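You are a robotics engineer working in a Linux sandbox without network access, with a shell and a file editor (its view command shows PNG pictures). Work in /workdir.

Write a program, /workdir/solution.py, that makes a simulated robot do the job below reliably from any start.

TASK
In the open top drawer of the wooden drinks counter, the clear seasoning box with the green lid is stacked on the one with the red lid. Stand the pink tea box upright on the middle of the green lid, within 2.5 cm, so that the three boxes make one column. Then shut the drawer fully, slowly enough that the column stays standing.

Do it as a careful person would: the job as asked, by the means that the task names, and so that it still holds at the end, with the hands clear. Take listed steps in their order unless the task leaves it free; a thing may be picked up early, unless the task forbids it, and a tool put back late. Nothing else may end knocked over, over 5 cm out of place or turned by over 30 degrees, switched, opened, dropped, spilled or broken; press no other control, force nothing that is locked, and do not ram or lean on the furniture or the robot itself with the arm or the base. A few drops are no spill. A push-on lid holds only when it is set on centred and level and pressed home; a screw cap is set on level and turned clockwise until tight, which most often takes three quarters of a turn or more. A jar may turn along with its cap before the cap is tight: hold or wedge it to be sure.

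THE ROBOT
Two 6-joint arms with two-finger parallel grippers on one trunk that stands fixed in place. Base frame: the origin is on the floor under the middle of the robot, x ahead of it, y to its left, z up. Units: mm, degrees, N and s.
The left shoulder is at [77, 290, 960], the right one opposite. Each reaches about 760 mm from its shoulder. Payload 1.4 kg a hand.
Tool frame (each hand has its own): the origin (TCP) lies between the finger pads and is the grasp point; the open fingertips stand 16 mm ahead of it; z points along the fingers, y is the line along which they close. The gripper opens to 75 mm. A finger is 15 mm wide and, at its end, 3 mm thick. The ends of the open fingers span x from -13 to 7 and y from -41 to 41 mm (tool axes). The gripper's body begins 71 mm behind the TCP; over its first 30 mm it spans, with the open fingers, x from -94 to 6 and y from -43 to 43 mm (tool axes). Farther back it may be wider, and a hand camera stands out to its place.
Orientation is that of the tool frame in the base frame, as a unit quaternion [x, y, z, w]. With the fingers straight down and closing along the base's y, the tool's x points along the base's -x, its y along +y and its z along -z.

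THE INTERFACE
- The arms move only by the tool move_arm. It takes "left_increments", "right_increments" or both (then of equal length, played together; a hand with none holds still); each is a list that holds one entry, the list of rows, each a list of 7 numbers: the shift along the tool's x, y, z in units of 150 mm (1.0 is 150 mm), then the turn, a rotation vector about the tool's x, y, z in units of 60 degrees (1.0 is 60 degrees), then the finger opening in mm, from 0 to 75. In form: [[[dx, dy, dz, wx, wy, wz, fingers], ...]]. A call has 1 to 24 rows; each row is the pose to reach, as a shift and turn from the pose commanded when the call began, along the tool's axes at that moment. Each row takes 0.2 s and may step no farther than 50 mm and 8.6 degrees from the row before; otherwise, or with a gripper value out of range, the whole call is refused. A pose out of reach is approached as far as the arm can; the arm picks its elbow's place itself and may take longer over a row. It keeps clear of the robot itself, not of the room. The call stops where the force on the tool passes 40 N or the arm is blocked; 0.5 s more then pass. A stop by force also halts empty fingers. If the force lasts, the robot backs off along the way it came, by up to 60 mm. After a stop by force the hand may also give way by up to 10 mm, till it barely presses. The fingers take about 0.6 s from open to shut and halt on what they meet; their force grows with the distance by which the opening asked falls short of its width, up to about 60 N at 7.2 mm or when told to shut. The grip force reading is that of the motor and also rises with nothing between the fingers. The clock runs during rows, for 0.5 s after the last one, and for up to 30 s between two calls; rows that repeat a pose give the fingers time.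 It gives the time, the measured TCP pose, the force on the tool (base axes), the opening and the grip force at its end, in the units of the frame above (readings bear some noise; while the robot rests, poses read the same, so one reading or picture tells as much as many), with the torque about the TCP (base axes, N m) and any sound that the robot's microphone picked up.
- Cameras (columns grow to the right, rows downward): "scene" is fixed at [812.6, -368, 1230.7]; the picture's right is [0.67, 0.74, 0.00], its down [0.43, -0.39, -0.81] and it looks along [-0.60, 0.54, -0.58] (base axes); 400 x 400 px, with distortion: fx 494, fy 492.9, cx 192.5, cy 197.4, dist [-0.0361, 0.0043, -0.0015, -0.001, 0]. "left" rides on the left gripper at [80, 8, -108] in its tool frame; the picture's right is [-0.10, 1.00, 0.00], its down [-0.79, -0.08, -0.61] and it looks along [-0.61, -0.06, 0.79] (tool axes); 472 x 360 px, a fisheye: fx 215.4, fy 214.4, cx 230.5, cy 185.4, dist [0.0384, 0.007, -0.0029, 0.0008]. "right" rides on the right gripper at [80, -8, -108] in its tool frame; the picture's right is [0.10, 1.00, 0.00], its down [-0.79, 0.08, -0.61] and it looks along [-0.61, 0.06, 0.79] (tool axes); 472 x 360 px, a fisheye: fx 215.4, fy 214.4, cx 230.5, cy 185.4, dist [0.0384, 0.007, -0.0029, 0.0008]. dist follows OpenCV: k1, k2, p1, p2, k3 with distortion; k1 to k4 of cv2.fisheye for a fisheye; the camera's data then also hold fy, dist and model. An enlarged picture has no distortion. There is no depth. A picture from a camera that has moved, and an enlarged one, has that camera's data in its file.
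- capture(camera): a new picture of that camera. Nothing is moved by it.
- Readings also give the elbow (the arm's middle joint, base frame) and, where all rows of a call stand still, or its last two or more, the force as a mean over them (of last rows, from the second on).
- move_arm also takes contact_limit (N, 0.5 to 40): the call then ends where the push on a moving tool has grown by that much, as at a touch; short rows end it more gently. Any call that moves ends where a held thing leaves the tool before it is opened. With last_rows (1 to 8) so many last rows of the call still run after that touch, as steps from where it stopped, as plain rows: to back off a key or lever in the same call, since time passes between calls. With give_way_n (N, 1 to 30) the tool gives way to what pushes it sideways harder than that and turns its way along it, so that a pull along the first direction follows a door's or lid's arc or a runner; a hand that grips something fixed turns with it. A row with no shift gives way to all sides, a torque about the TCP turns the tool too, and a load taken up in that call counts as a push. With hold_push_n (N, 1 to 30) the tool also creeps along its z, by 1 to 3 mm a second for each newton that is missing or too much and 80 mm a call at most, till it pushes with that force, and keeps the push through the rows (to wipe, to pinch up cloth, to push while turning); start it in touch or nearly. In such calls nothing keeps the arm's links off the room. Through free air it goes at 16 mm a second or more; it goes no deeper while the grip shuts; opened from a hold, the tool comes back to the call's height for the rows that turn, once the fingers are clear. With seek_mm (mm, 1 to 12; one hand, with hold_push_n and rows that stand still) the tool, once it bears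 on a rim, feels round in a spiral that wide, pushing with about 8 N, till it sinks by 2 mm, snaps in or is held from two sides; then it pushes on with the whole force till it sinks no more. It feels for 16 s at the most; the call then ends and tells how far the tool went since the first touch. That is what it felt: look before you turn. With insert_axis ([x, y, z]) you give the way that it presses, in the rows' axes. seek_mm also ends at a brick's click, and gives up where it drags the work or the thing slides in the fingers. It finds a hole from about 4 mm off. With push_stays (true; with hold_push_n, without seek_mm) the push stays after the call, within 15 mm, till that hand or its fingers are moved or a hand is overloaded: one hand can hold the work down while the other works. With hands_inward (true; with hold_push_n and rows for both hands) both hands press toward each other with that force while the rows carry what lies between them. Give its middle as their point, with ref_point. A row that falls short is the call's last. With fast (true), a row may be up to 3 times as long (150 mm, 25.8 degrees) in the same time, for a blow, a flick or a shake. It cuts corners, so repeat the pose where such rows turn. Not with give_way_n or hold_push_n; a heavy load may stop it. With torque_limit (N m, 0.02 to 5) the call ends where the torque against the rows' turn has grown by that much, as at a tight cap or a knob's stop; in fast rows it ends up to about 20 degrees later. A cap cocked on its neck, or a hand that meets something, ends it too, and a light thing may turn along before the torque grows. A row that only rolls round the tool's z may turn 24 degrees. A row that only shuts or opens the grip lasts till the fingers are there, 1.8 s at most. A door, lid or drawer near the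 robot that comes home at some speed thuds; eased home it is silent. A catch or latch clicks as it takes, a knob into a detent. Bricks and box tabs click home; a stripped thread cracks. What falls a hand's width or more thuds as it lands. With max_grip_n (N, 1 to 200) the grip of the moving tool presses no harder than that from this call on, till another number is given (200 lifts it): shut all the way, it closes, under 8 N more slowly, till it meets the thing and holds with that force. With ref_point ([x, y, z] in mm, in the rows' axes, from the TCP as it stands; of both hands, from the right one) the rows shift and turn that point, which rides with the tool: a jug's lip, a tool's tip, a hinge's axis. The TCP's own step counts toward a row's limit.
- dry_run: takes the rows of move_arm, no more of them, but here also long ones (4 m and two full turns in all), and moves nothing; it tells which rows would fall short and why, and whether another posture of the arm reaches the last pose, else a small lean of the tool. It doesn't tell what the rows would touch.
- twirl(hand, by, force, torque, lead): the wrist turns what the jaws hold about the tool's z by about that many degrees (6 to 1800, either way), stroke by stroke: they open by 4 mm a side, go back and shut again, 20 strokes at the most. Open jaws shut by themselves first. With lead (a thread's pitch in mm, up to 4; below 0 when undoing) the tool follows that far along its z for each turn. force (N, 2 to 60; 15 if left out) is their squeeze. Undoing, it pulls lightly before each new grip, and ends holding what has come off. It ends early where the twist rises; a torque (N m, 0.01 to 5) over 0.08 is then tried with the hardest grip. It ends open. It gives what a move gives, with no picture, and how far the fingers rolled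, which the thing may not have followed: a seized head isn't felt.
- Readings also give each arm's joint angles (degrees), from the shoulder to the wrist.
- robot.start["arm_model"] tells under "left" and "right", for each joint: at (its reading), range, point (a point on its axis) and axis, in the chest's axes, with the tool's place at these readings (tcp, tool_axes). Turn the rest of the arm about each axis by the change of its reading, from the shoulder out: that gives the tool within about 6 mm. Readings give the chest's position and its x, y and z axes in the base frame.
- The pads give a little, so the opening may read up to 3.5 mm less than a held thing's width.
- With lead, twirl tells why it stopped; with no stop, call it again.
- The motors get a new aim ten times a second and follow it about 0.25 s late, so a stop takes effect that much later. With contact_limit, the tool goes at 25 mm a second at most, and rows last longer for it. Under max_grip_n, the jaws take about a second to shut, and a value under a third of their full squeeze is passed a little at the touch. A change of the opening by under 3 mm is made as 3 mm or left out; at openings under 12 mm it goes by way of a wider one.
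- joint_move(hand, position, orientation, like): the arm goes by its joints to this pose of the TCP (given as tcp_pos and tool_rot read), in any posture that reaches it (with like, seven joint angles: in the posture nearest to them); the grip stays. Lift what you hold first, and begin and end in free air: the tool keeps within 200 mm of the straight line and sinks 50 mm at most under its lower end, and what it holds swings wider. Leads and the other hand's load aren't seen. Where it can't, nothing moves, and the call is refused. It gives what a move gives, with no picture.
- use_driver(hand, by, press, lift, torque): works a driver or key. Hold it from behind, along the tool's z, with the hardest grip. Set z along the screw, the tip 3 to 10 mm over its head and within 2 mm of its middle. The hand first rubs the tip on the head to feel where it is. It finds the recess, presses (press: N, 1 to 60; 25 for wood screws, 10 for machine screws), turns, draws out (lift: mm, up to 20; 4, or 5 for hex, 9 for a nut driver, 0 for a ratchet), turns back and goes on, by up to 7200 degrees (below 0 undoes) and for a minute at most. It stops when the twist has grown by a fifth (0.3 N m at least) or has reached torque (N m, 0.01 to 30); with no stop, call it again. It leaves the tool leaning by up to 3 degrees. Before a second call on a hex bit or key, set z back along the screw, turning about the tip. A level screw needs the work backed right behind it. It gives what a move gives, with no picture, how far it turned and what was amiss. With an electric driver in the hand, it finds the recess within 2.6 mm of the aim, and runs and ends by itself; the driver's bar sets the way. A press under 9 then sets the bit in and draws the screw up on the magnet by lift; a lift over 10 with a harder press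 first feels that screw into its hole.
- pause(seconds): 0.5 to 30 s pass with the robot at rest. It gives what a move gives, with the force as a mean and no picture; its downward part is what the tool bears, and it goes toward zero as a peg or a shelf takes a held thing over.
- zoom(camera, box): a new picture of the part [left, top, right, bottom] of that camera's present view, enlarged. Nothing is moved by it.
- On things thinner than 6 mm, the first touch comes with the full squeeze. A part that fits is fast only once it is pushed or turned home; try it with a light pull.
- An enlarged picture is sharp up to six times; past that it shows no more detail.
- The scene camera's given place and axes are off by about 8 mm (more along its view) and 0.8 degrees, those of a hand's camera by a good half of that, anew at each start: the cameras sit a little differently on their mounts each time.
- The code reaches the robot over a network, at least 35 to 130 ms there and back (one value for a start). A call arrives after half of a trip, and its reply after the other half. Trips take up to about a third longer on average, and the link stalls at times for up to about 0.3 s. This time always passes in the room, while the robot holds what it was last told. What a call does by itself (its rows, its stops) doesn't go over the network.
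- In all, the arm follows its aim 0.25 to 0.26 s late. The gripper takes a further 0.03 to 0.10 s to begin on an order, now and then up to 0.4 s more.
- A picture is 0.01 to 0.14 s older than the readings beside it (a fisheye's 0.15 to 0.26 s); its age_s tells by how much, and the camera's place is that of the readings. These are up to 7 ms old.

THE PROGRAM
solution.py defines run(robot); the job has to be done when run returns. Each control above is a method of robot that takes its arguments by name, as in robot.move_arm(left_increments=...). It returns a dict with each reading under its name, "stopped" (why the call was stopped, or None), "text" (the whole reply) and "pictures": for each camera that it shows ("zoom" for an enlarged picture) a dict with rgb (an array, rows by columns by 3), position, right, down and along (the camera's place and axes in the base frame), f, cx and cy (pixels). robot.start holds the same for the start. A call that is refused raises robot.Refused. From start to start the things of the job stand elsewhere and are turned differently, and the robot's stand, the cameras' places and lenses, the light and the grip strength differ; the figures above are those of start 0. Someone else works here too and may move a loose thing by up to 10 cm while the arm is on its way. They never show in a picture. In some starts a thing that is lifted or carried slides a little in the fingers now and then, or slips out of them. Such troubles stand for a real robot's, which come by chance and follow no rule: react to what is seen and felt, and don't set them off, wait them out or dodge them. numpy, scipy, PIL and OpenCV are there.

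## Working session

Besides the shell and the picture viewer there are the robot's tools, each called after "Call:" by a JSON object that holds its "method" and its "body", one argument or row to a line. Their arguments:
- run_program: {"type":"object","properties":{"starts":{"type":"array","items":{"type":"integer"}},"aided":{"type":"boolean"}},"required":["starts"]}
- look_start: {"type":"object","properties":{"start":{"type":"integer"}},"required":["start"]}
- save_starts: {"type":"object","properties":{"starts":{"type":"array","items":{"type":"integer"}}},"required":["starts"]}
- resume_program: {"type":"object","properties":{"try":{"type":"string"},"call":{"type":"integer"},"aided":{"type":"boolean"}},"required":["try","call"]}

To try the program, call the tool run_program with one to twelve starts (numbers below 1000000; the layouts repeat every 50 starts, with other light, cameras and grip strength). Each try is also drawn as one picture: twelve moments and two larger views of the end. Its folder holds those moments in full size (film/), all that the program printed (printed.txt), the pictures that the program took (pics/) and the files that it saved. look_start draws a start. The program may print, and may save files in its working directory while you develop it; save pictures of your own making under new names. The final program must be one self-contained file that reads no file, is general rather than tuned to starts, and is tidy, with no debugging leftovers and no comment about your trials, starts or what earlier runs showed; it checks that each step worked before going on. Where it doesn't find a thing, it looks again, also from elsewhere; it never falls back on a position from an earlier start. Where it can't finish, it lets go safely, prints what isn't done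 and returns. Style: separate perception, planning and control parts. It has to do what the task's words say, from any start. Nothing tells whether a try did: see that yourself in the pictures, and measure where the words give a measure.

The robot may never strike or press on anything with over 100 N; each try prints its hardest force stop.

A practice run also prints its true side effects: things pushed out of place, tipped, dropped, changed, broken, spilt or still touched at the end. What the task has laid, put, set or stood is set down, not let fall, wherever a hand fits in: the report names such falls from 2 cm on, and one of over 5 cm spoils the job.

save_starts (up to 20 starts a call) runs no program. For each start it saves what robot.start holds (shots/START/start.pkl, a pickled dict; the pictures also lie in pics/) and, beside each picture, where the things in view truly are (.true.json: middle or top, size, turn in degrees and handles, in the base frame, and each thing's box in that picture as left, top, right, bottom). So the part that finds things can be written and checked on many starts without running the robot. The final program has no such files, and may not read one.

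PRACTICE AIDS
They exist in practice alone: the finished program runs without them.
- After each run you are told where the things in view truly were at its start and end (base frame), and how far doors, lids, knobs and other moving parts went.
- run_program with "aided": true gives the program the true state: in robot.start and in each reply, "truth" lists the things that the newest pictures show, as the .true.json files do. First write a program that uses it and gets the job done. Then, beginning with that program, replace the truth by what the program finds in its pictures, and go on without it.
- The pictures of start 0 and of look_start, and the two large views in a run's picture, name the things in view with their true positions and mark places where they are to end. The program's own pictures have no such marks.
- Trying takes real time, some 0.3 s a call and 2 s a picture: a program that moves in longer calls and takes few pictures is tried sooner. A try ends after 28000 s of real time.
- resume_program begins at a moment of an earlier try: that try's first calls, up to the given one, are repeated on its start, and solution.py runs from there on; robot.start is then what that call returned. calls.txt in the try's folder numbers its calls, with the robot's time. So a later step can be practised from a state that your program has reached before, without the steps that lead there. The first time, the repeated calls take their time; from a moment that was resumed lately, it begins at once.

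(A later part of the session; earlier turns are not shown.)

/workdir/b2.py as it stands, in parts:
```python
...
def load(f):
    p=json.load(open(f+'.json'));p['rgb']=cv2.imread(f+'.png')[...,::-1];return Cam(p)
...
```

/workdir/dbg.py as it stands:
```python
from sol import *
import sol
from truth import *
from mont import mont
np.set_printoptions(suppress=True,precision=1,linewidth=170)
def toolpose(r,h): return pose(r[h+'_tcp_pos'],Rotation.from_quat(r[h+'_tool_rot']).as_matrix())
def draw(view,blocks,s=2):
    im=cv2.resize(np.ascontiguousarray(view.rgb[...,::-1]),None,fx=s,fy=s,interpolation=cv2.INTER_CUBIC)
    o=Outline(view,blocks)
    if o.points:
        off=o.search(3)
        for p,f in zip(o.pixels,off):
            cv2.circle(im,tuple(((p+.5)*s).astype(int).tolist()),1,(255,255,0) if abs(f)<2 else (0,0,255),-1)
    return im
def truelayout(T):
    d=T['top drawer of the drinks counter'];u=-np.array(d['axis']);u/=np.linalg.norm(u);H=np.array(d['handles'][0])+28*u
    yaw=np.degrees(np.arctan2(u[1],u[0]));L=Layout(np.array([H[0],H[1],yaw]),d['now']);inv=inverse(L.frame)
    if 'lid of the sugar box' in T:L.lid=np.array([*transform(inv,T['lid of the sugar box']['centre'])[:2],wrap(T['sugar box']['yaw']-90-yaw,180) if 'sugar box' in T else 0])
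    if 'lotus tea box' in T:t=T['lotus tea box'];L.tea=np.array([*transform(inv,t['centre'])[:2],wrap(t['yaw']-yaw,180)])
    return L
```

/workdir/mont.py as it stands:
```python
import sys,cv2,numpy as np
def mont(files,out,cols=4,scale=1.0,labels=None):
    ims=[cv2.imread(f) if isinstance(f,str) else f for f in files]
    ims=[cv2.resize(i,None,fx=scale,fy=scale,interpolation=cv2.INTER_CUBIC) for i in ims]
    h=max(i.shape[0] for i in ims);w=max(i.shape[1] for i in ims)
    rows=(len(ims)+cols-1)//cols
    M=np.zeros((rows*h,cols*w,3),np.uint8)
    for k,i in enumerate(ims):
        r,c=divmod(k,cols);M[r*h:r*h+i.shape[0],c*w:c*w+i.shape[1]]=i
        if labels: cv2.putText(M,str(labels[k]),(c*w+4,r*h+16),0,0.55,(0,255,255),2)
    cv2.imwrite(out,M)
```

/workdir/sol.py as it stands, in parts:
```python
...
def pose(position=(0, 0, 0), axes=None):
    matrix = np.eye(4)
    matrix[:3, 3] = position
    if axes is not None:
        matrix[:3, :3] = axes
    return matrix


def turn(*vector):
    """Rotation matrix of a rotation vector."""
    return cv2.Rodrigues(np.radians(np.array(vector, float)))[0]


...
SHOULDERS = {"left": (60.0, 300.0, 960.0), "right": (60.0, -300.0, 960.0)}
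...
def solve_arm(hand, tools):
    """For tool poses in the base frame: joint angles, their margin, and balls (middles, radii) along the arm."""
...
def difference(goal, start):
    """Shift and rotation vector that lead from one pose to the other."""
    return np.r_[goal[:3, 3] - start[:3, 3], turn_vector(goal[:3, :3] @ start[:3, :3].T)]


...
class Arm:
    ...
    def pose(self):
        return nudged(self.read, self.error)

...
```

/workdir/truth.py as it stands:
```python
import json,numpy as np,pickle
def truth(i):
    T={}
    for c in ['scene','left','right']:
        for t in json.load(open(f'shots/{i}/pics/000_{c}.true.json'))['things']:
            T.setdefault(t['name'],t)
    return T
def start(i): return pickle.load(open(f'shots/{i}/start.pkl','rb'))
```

```bash
cd /workdir && cut -c1-330 runs/009_start12/printed.txt | sed 's/np.float64//g; s/array//g' | head -70
```

```text
   #1 t4.0 left rows 6 d [107.4 112.3 -42. ] at [236.8, 309.3, 999.6] F [2.8, -0.6, 1.7] gap 75.0 0.1   
   #2 t8.7 right rows 7 d [ 130.3 -160.6  -55.7] at [238.2, -310.3, 999.9] F [2.0, 0.5, 0.5] gap 75.0 0.0   
FOUND Layout(drawer=([345. , -58.7,  44.2]), opening=(300.22196106211635), lid=([133.2, -74.3,   0.1]), tea=([178.6,  72.3,   0.1]), tea_size=(130.0, 65.0, 75.0), tea_foot=574.0) TRUE [344.4 -72.6]
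PLAN right m0.9 z [ 3.6  0.  -9.3] x [-9.3  0.  -3.6] p [ 0.   0.  11.5] shift None 0.1s
   #4 t18.7 right rows 16 d [-164.2  331.8  115. ] at [400.4, 19.7, 888.8] F [-2.7, -4.1, -0.7] gap 75.0 0.0   
LOOK #5 ok d30 err [ 2.4  9.1 -3.4 -0.3 -1.2 -1.7] at [102.   23.5 885.2] lid [133.8 -75.7  -0.4] op306 tea [182.   70.    0.2] 574.0  TRUE (([178.4,  70. , 611. ]), 0, 0) pa1.00/708 le0.97/314 ri0.96/349 wo0.57/268 li1.00/212 te1.00/223 
PLAN right m0.9 z [ 3.6  0.  -9.3] x [-9.3  0.  -3.6] p [ 0.   0.  11.5] shift None 0.1s
   #6 t22.5 right rows 12 d [-53.4  45.1 187.9] at [424.3, 104.4, 710.0] F [-4.3, -5.0, 2.5] gap 75.0 0.1   
LOOK #7 ok d15 err [ 2.2 -4.6 -6.  -1.7  0.3 -1.2] at [168.6  57.7 704.1] lid [123.4 -79.9   1.2] op306 tea [181.9  71.2   0.3] 574.0  TRUE (([230.7,  92.6, 611. ]), 0, 0) wo1.00/125 li1.00/213 te0.84/417 
   #8 t24.3 right rows 4 d [-4.8 12.6 26.6] at [424.5, 126.2, 687.3] F [-4.4, -5.4, 1.7] gap 75.0 0.0   
LOOK #9 ok d5 err [ 3.4 -6.2 -7.1 -2.   0.7 -1.4] at [183.9  71.3 680.5] lid [123.8 -80.1   1.2] op305 tea [221.1  86.8  -0. ] 574.0  TRUE (([234.2,  93.3, 611. ]), 0, 0) wo1.00/94 li0.96/123 te0.84/389 
Trying again: the tea box has been moved.
   #10 t27.9 right rows 10 d [ -10.1  -45.7 -223.1] at [402.7, 39.1, 883.3] F [-0.1, 0.9, -0.9] gap 75.0 0.0   
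LOOK #11 ok d16 err [ 3.2 12.4 -4.2 -1.1 -0.3 -1.2] at [120.2  37.4 879.1] lid [133.8 -75.6   0. ] op303 tea [235.6  94.8   0.8] 574.0  TRUE (([234.2,  93.3, 611. ]), 0, 0) pa0.96/107 le0.96/323 ri0.95/313 wo0.55/277 li1.00/224 te0.97/214 
PLAN right m0.0 z [ 5.   0.  -8.7] x [-8.7  0.  -5. ] p [-16.    0.   11.5] shift None 0.2s
   #12 t31.5 right rows 11 d [-53.4  45.2 163.1] at [430.1, 124.5, 746.4] F [-4.4, -5.6, 2.2] gap 75.0 0.0   
LOOK #13 ok d13 err [ 6.8  7.  -6.  -1.3 -0.  -1.6] at [198.2  73.1 740.8] lid [134.  -75.3   0. ] op303 tea [235.   93.6   0.8] 574.0  TRUE (([234.2,  93.3, 611. ]), 0, 0) le1.00/215 ri0.48/55 wo1.00/158 li1.00/156 te0.94/365 
   #14 t33.2 right rows 4 d [ 0.8 15.5 37.6] at [434.0, 154.0, 714.4] F [-4.8, -7.3, 2.6] gap 75.0 0.1   
LOOK #15 ok d6 err [ 7.9  5.7 -7.  -1.3  0.1 -1.7] at [221.4  90.  707.8] lid [134.  -75.2   0. ] op303 tea [234.7  93.4   0.4] 574.0  TRUE (([234.2,  93.3, 611. ]), 0, 0) wo1.00/143 li1.00/55 te0.94/434 
   #16 t34.7 right rows 4 d [15.9  3.  21.8] at [428.2, 153.1, 687.5] F [-3.6, -5.5, 2.6] gap 75.0 0.0   
LOOK #17 ok d5 err [ 8.1  5.1 -6.3 -1.2  0.2 -1.6] at [216.5  92.8 681.7] lid [134.  -75.2   0. ] op302 tea [234.9  93.4   0.5] 574.0  TRUE (([234.2,  93.3, 611. ]), 0, 0) wo0.89/76 li0.85/32 te0.97/453 
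   #18 t36.0 right rows 3 d [2.3 0.3 8.7] at [430.3, 157.3, 679.5] F [-2.6, -4.2, 1.5] gap 75.0 0.1   
   #19 t36.9 right rows 2 d [ 2.  -0.2 -0.9] at [429.3, 156.2, 678.8] F [-1.6, -3.0, 1.1] gap 75.0 0.1   
   #20 t38.8 right rows 6 d [25.7 -0.7 42.3] at [426.8, 154.8, 627.1] F [0.9, -0.3, 0.5] gap 75.0 0.1   
   #21 t41.4 right rows 6 d [0. 0. 0.] at [427.4, 155.1, 627.0] F [-1.7, -3.9, 2.5] gap 63.9 13.7 {'max_grip_n': 14.0}  
   #22 t42.9 right rows 5 d [-23.4  -0.8 -33.3] at [419.5, 142.4, 639.7] F [3.2, 4.9, -5.8] gap 63.9 12.9   
LOOK #23 FAIL d8 err [ 8.1  5.1 -6.3 -1.2  0.2 -1.6] at [202.9  90.8 633.6] lid [134.  -75.2   0. ] op302 tea None 574.0  TRUE (([218. ,  92.6, 621. ]), 1, 2)  ('HELD', ([-10.6,   0.3,  21.4]), 'box', ([221.9,  91.1, 619.2]), ([-0.3,  1.4,  0.3]))
   #24 t45.7 right rows 7 d [  7.8 -42.  -64.1] at [422.3, 89.5, 696.8] F [5.9, 7.9, -6.8] gap 63.9 12.9   
LOOK #25 ok d13 err [ 5.3  5.4 -8.2 -1.1 -0.6 -0.1] at [165.6  53.7 688.6] lid [134.  -75.2  -0. ] op302 tea None 574.0  TRUE (([181.9,  56.6, 679. ]), 1, 4) wo1.00/121 li0.96/234 ('HELD', ([-11.4,   0.1,  20.7]), 'box', ([184.6,  54. , 674.5]), ([-0.8,  3.1,  1.5]))
   #26 t48.4 right rows 7 d [-11.7 -45.  -72.1] at [441.1, 41.7, 765.8] F [4.8, 4.4, -4.5] gap 63.9 12.7   
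LOOK #27 ok d8 err [ 3.   9.2 -5.2 -1.   0.  -0.8] at [147.3  10.5 761. ] lid [134.  -75.3   0.1] op302 tea None 574.0  TRUE (([162.8,  10.6, 750. ]), 0, 5) le1.00/238 ri0.88/215 wo1.00/168 li1.00/319 ('HELD', ([-11.7,   0.2,  20.3]), 'box', ([165.9,  10.6, 746.8]), ([ 0.3,  4.1, -0.3]))
   #28 t51.3 right rows 8 d [ 33.4 -84.2 -33.1] at [466.4, -47.1, 780.7] F [5.1, 2.7, -3.9] gap 63.9 12.9   
LOOK #29 ok d9 err [ 1.3 10.4 -3.2 -0.9  0.2 -1.2] at [103.1 -69.  777.8] lid [134.  -75.3   0.1] op303 tea None 574.0  TRUE (([118.3, -69.3, 766. ]), -1, 5) pa0.98/330 le1.00/208 ri1.00/307 wo1.00/169 ('HELD', ([-12. ,   0.1,  20.6]), 'box', ([122.3, -69.2, 763.7]), ([ 0.2,  3.1, -0.8]))
   #30 t53.3 right rows 3 d [-10.3  -6.5   3.8] at [476.6, -45.1, 782.7] F [-0.3, 0.1, -2.7] gap 63.9 12.6   
   #31 t54.7 right rows 4 d [ 3.4 -0.2  9.6] at [484.0, -41.3, 784.3] F [-2.3, -0.7, 0.3] gap 63.9 12.9   
   #32 t56.0 right rows 4 d [10.2  2.5  5.6] at [479.9, -42.5, 775.5] F [-2.4, -1.8, -0.3] gap 63.9 13.2   
   #33 t57.4 right rows 4 d [6.8 0.4 7.7] at [479.3, -43.3, 768.4] F [-1.0, -0.6, -0.7] gap 63.9 12.7   
   #34 t58.8 right rows 4 d [5.8 0.5 8.2] at [480.6, -42.1, 767.1] F [-3.2, -2.0, 3.1] gap 63.9 12.8   
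   #35 t61.4 right rows 6 d [0. 0. 0.] at [480.6, -41.9, 767.6] F [0.2, 0.4, 0.1] gap 75.0 0.0 {'max_grip_n': 14.0}  
   #36 t63.5 right rows 8 d [ -4.8   1.7 -74.4] at [459.6, -62.6, 822.5] F [2.1, 2.3, -1.3] gap 75.0 0.0   
   #37 t65.7 right rows 6 d [-51.6  95.6 -42.1] at [409.8, 21.2, 892.9] F [-9.2, -9.9, -2.6] gap 75.0 0.1   
LOOK #38 ok d16 err [ 2.7 10.  -2.5 -0.7 -0.3 -1.6] at [110.2  18.1 890.1] lid [134.1 -75.5   0.2] op302 tea [134.2 -77.2   0.5] 714.5  TRUE (([132.4, -76.4, 755. ]), 1, 0) pa0.85/505 le0.97/316 ri0.97/343 wo0.58/285 li0.94/66 te0.82/311 
PLAN plan_push ('right', [(([ 8.7,  0. , -5. ]), ([-13.9, -90. , 753. ])), (([ 9.7, -2.6, -0. ]), ([286.1, -85.9, 745. ]))])
   #39 t74.8 right rows 6 d [0. 0. 0.] at [410.2, 21.1, 892.7] F [-0.5, -0.4, 0.4] gap 0.0 0.1 {'max_grip_n': 10}  
   #40 t78.2 right rows 13 d [ 185.  -106.3  104.9] at [366.1, -170.1, 755.6] F [0.5, 0.7, 2.7] gap 0.0 0.0   
   #41 t79.8 right rows 5 d [-1.4 12.2 21.5] at [384.9, -154.5, 758.8] F [-0.4, -1.3, 2.5] gap 0.0 0.1   
   #42 t81.4 right rows 5 d [ 0.6 11.5 28. ] at [399.0, -139.2, 754.4] F [-5.2, -8.2, 6.6] gap 0.0 0.2   
push 5.6 lag [-6.5 -6.6 -0.7  1.   1.4 -0.2] off [-0.  -0.2 -1.   1.6  0.6 -0.7] F [-9.4 -2.3  6.6]
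   #43 t82.9 right rows 5 d [ 0.2 14.5 26.3] at [419.7, -117.7, 754.0] F [-5.5, -8.0, 7.9] gap 0.0 0.1   
push 35.6 lag [-6.9 -6.4 -1.3  0.8  1.7  0. ] off [-0.5  0.2 -0.6 -0.2  0.3  0.2] F [-9.5 -1.9  7.9]
   #44 t84.5 right rows 5 d [ 0.  13.1 27.1] at [441.1, -95.8, 753.4] F [-8.0, -7.8, 10.8] gap 0.0 1.1   
push 66.7 lag [-7.1 -5.4 -1.6  0.8  1.4  0.3] off [-0.9  0.3 -0.3 -0.1 -0.2  0.4] F [-11.2  -0.   10.8]
   #45 t86.1 right rows 5 d [ 0.6 11.4 28.1] at [462.0, -73.8, 753.5] F [-7.0, -7.3, 6.4] gap 0.0 0.2   
push 97.2 lag [-8.2 -4.3 -1.1  0.6  1.6  1.1] off [-1.5  0.8  0.6 -0.2  0.2  0.7] F [-10.1  -0.4   6.4]
   #46 t87.6 right rows 5 d [ 0.8  9.1 29. ] at [484.5, -50.6, 752.7] F [-7.2, -6.5, 6.6] gap 0.0 0.3   
push 129.8 lag [-8.3 -1.4 -0.5  0.9  1.4  1.7] off [-2.   1.1  0.6  0.2  0.   0.8] F [-9.7  0.4  6.6]
   #47 t89.2 right rows 5 d [ 1.5  7.4 29.7] at [506.1, -28.5, 752.0] F [-7.6, -7.1, 6.2] gap 0.0 0.7   
push 160.9 lag [-9.8  0.7  0.3  1.3  0.9  2.5] off [-2.3  1.3  0.8  0.3 -0.4  0.8] F [-10.4   0.2   6.2]
   #48 t90.8 right rows 5 d [ 2.4  5.8 30. ] at [527.7, -6.4, 751.9] F [-9.0, -5.8, 6.0] gap 0.0 0.6   
push 191.9 lag [-11.6   3.    1.7   1.3   0.5   3.5] off [-2.5  1.6  1.5 -0.  -0.3  1. ] F [-10.5   2.1   6. ]
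   #49 t92.3 right rows 5 d [ 3.2  3.8 30.3] at [550.3, 16.4, 751.1] F [-9.3, -5.3, 6.2] gap 0.0 0.3   
push 224.1 lag [-12.7   6.4   3.2   1.4  -0.1   3.6] off [-2.5  1.8  1.5 -0.  -0.4  0.2] F [-10.4   2.7   6.2]
   #50 t93.9 right rows 5 d [ 4.3  2.2 30.2] at [574.0, 37.2, 750.8] F [-8.9, -6.2, 5.7] gap 0.0 0.6   
push 255.6 lag [-12.6   7.9   5.3   1.7  -0.6   4.3] off [-1.   0.5  2.1  0.1 -0.4  0.8] F [-10.7   1.8   5.7]
   #51 t95.5 right rows 5 d [ 2.3 -1.1 12.3] at [582.8, 46.6, 750.7] F [-10.2, -6.8, 7.1] gap 0.0 0.9   
push 268.4 lag [-13.2   9.4   7.6   1.8  -1.1   4. ] off [-1.2  0.9  2.3  0.1 -0.4 -0.2] F [-12.1   2.2   7.1]
   #52 t97.0 right rows 5 d [ 2.2 -1.5 12.3] at [592.2, 55.7, 750.4] F [-10.2, -7.2, 6.4] gap 0.0 1.3   
push 281.5 lag [-13.5  10.9   9.9   1.9  -1.2   4.6] off [-1.   0.8  2.4 -0.1  0.   0.6] F [-12.3   1.9   6.4]
   #53 t98.6 right rows 5 d [ 2.4 -1.8 12.1] at [601.7, 66.0, 750.1] F [-10.5, -6.0, 6.4] gap 0.0 1.1   
push 295.4 lag [-13.5  13.5  12.3   2.4  -1.6   4.5] off [-1.3  1.3  2.4  0.4 -0.3  0.1] F [-11.7   3.    6.4]
```

View /workdir/runs/009_start12/film.png

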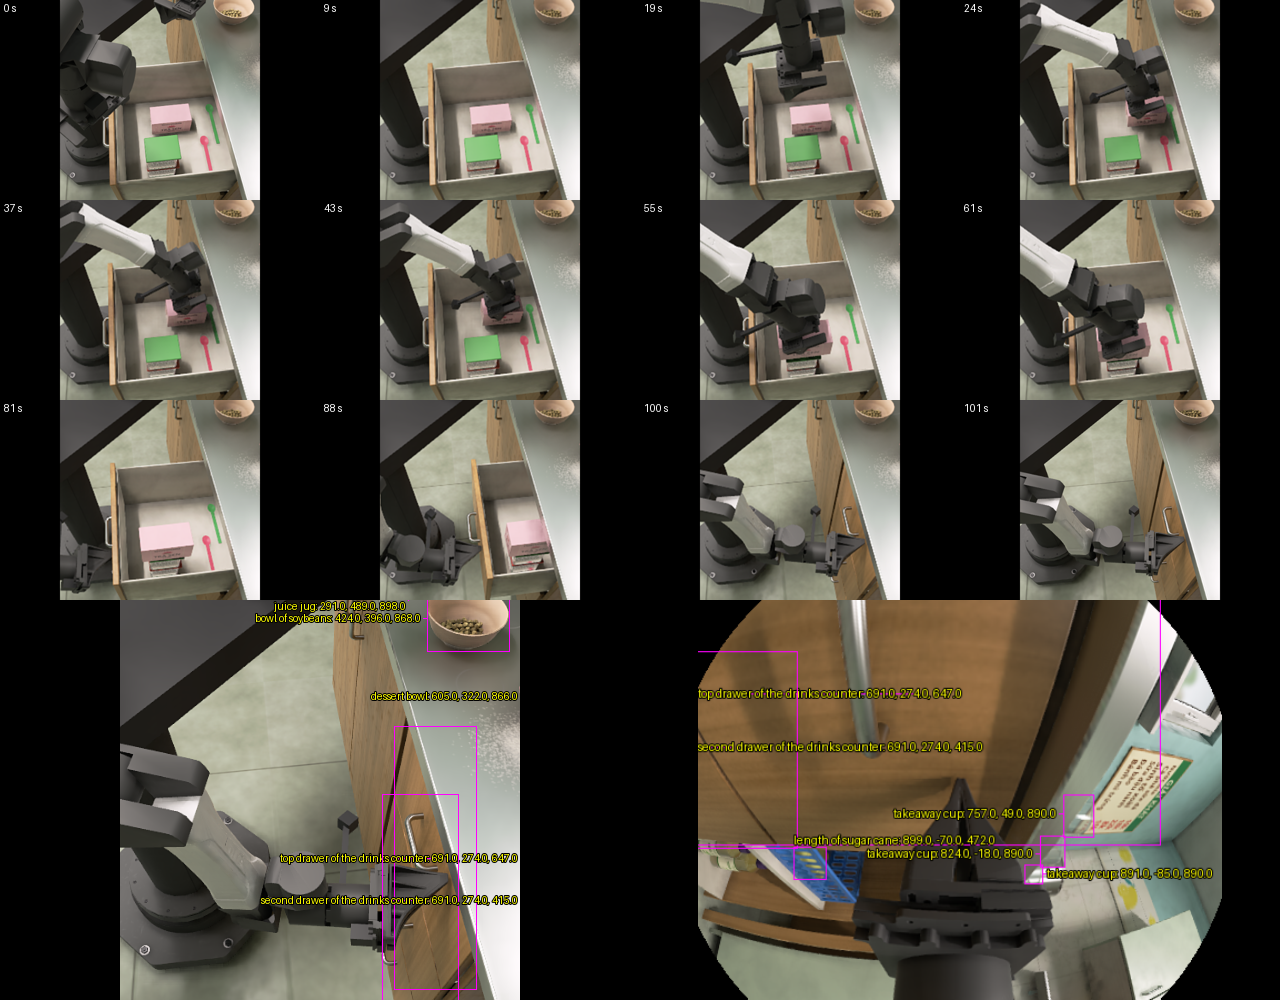

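```bash
cd /workdir && cat > lag.py <<'EOF'
from dbg import *
import sys,glob
def moves(f):
    L=pickle.load(open(f,'rb'));S=L[0][2];cmd={h:toolpose(S,h) for h in SHOULDERS};rd=dict(cmd);n=0
    for k,kw,r in L[1:]:
        if k in('look','note'):continue
        n+=1
        if k!='move_arm':continue
        for h in SHOULDERS:
            if h+'_increments' in kw:
                rows=np.array(kw[h+'_increments'][0]);P=np.array([cmd[h]]+[cmd[h]@pose(x[:3]*150,turn(*(x[3:6]*60))) for x in rows])
                now=toolpose(r,h)
                yield dict(n=n,h=h,P=P,before=rd[h],read=now,r=r,kw=kw)
                cmd[h]=now if r['stopped'] else P[-1];rd[h]=now
if __name__=='__main__':
    np.set_printoptions(precision=2)
    for m in moves(sys.argv[1]):
        q=solve_arm(m['h'],m['P'])[0];qr=solve_arm(m['h'],m['read'][None])[0][0];qb=solve_arm(m['h'],m['before'][None])[0][0]
        dq=q[-1]-q[max(0,len(q)-4)]
        print('%2d'%m['n'],m['h'][0],'gap%2.0f'%m['r'][m['h']+'_finger_gap'],'lagq',q[-1]-qr,'moved',np.round(qr-qb,1),'lag',difference(m['read'],m['P'][-1])[:3].round())
EOF
python lag.py runs/009_start12/log.pkl | head -40
```

```text
 1 l gap75 lagq [-0.49  0.05 -0.05  0.48 -0.44 -0.72] moved [-19.7 -26.8  18.2   8.2   0.  -19.4] lag [ 2. -1. -0.]
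 2 r gap75 lagq [-0.17 -0.58  0.46  0.25 -0.34 -0.4 ] moved [-25.6 -34.9  26.8   8.2   0.8 -25.4] lag [ 3. -0. -0.]
 4 r gap75 lagq [ 0.32  0.99 -0.91  0.46  0.01 -0.29] moved [ 45.6  60.9 -57.  -12.3  -0.4   1.9] lag [ 1. -2.  4.]
 6 r gap75 lagq [ 0.28  1.29 -1.73  0.2  -0.1   0.23] moved [  4.6  20.8   2.3 -34.7  -0.1   2.3] lag [-0. -5.  4.]
 8 r gap75 lagq [ 0.12  0.63 -0.27 -0.7   0.1   0.28] moved [ 1.5  5.5 -5.5 -2.3  0.5  1.6] lag [-0. -2.  4.]
10 r gap75 lagq [-0.5  -0.65 -0.81  0.39 -0.41 -0.28] moved [ -4.8 -21.1  -5.1  39.8  -1.1  -4.6] lag [-4.  1. -9.]
12 r gap75 lagq [ 0.47  1.21 -1.16 -0.2   0.38  0.64] moved [  4.3   6.3  23.3 -51.3   1.2   3.6] lag [ 1. -5.  5.]
14 r gap75 lagq [ 0.34  0.48  0.15 -0.12  0.27  0.25] moved [  1.7   9.7 -11.5   0.9   0.8   1.4] lag [4. 0. 5.]
16 r gap75 lagq [ 0.24  0.77 -0.33 -0.34  0.09  0.48] moved [ 0.6  3.2 -0.3 -2.1  0.8  0.5] lag [ 2. -1.  5.]
18 r gap75 lagq [ 0.18  0.64 -0.01 -0.15  0.09  0.19] moved [ 0.1  1.8 -1.6 -1.   0.   0.5] lag [3. 1. 6.]
19 r gap75 lagq [ 0.12  0.39  0.4  -0.28 -0.11  0.05] moved [ 0.1  0.   0.   0.3  0.2 -0.1] lag [3. 1. 6.]
20 r gap75 lagq [-0.02  0.14  0.62 -0.86 -0.26 -0.13] moved [ 0.1  8.5 -5.4 -2.5 -0.   0.1] lag [1. 1. 3.]
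21 r gap64 lagq [-0.06  0.06  0.7  -0.72 -0.48 -0.1 ] moved [ 0.   0.1 -0.1 -0.1  0.2 -0. ] lag [2. 1. 3.]
22 r gap64 lagq [ 0.1  -2.7   0.75 -1.56  0.01 -0.09] moved [-0.3 -3.8  4.   2.9 -0.4 -0.1] lag [ -9. -13. -25.]
24 r gap64 lagq [-0.29 -1.95  0.27 -1.41 -0.4  -0.32] moved [ -4.  -15.9  18.5   0.   -1.6  -3.5] lag [-10.  -8. -18.]
26 r gap64 lagq [-0.08 -2.1   0.43 -1.56 -0.37  0.01] moved [ -5.6 -11.9   5.7   7.5  -2.2  -4. ] lag [ -8.  -7. -18.]
28 r gap64 lagq [-0.4  -1.87  0.12 -1.52 -0.88 -0.52] moved [-10.6  -8.6  12.6  -4.1  -4.3  -9.7] lag [-10.  -5. -16.]
30 r gap64 lagq [-0.35 -1.5  -0.07 -2.14 -0.74 -0.32] moved [-0.8 -0.   0.2 -2.7 -1.4 -1.4] lag [-12.  -6. -16.]
31 r gap64 lagq [-0.18 -0.29  0.21 -1.91 -0.46 -0.08] moved [-0.1  0.   0.2 -2.4 -0.1  0. ] lag [-6. -3. -4.]
32 r gap64 lagq [-0.13 -0.13 -0.1  -1.   -0.2   0.1 ] moved [ 0.1  0.8  0.4 -0.3  0.   0. ] lag [-5. -2. -3.]
33 r gap64 lagq [-0.05  0.15  0.04 -1.13 -0.04  0.06] moved [-0.   1.  -0.1 -0.4  0.1  0.2] lag [-3. -2. -0.]
34 r gap64 lagq [ 0.    1.16  0.21 -1.53  0.2   0.15] moved [ 0.   0.2  0.2 -0.8 -0.1 -0.1] lag [-1. -0.  9.]
35 r gap75 lagq [-0.02  1.2   0.26 -1.62  0.19  0.13] moved [ 0.  -0.  -0.1  0.1  0.   0. ] lag [-1.  0.  9.]
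36 r gap75 lagq [-0.09 -0.63  0.15  0.34 -0.28 -0.17] moved [ -0.9 -11.5   6.1   5.7  -0.2  -0.7] lag [ 1.  0. -4.]
37 r gap75 lagq [ 0.16  0.88 -0.53  0.33  0.1   0.25] moved [ 13.2  16.5 -47.9  48.8   6.7  11.4] lag [ 1. -1.  5.]
39 r gap 0 lagq [ 0.18  0.73 -0.31  0.22 -0.02  0.03] moved [-0.   0.1 -0.2  0.1  0.1  0.2] lag [ 1. -1.  4.]
40 r gap 0 lagq [-0.28  0.69 -0.01 -1.12 -0.38  0.53] moved [ -43.5   -4.   104.8 -140.8  -38.5   64.5] lag [-0.  1.  0.]
41 r gap 0 lagq [ 0.08  0.85 -0.37 -0.11  0.05  0.47] moved [ 3.4  0.5 -3.4 -0.4  2.3  3.8] lag [ 0. -0.  3.]
42 r gap 0 lagq [ 1.59  0.66 -1.46  0.02  1.79  0.27] moved [ 2.9  2.4 -3.7 -0.3  2.   4.4] lag [-6. -7.  3.]
43 r gap 0 lagq [ 1.37  0.88 -1.54 -0.36  1.76  0.22] moved [ 4.1  2.3 -4.3 -2.2  4.1  2.9] lag [-7. -7.  2.]
44 r gap 0 lagq [ 1.11  0.61 -1.59  0.34  1.8   0.09] moved [ 3.5  4.1 -5.1 -4.3  3.6  4.2] lag [-7. -6.  2.]
45 r gap 0 lagq [ 0.97  1.04 -1.73 -0.2   2.28  0.33] moved [ 3.1  2.9 -5.7 -1.   3.3  3.1] lag [-8. -5.  2.]
46 r gap 0 lagq [ 0.71  0.82 -1.46  0.16  2.79 -0.03] moved [ 3.   4.2 -6.8 -1.9  3.7  3.3] lag [-8. -2.  3.]
47 r gap 0 lagq [ 0.57  0.48 -1.43  1.18  3.42 -0.25] moved [ 2.6  4.  -7.2 -0.9  3.7  2.2] lag [-10.   0.   4.]
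48 r gap 0 lagq [ 0.46  0.58 -1.55  1.59  4.22 -0.14] moved [ 2.2  3.5 -7.8  1.1  3.4  1.4] lag [-11.   3.   5.]
49 r gap 0 lagq [ 0.    0.53 -1.59  2.27  3.86 -0.22] moved [ 2.4  4.4 -9.   1.1  4.6  1.5] lag [-12.   6.   7.]
50 r gap 0 lagq [ 0.07  0.43 -1.29  2.71  4.59 -0.28] moved [  1.4   5.  -10.7   2.4   2.3   1. ] lag [-12.   7.   9.]
51 r gap 0 lagq [-0.21  0.58 -1.57  3.32  4.05 -0.3 ] moved [ 1.1  2.  -4.2  1.   2.7  0.4] lag [-13.   9.  11.]
52 r gap 0 lagq [-0.21  0.97 -1.7   3.1   4.58 -0.29] moved [ 0.4  2.1 -5.1  2.1  0.2  0.2] lag [-13.  10.  13.]
53 r gap 0 lagq [-0.48  0.76 -1.25  3.52  4.27 -0.6 ] moved [ 0.9  3.2 -6.2  1.1  2.1  0.5] lag [-13.  13.  16.]
```

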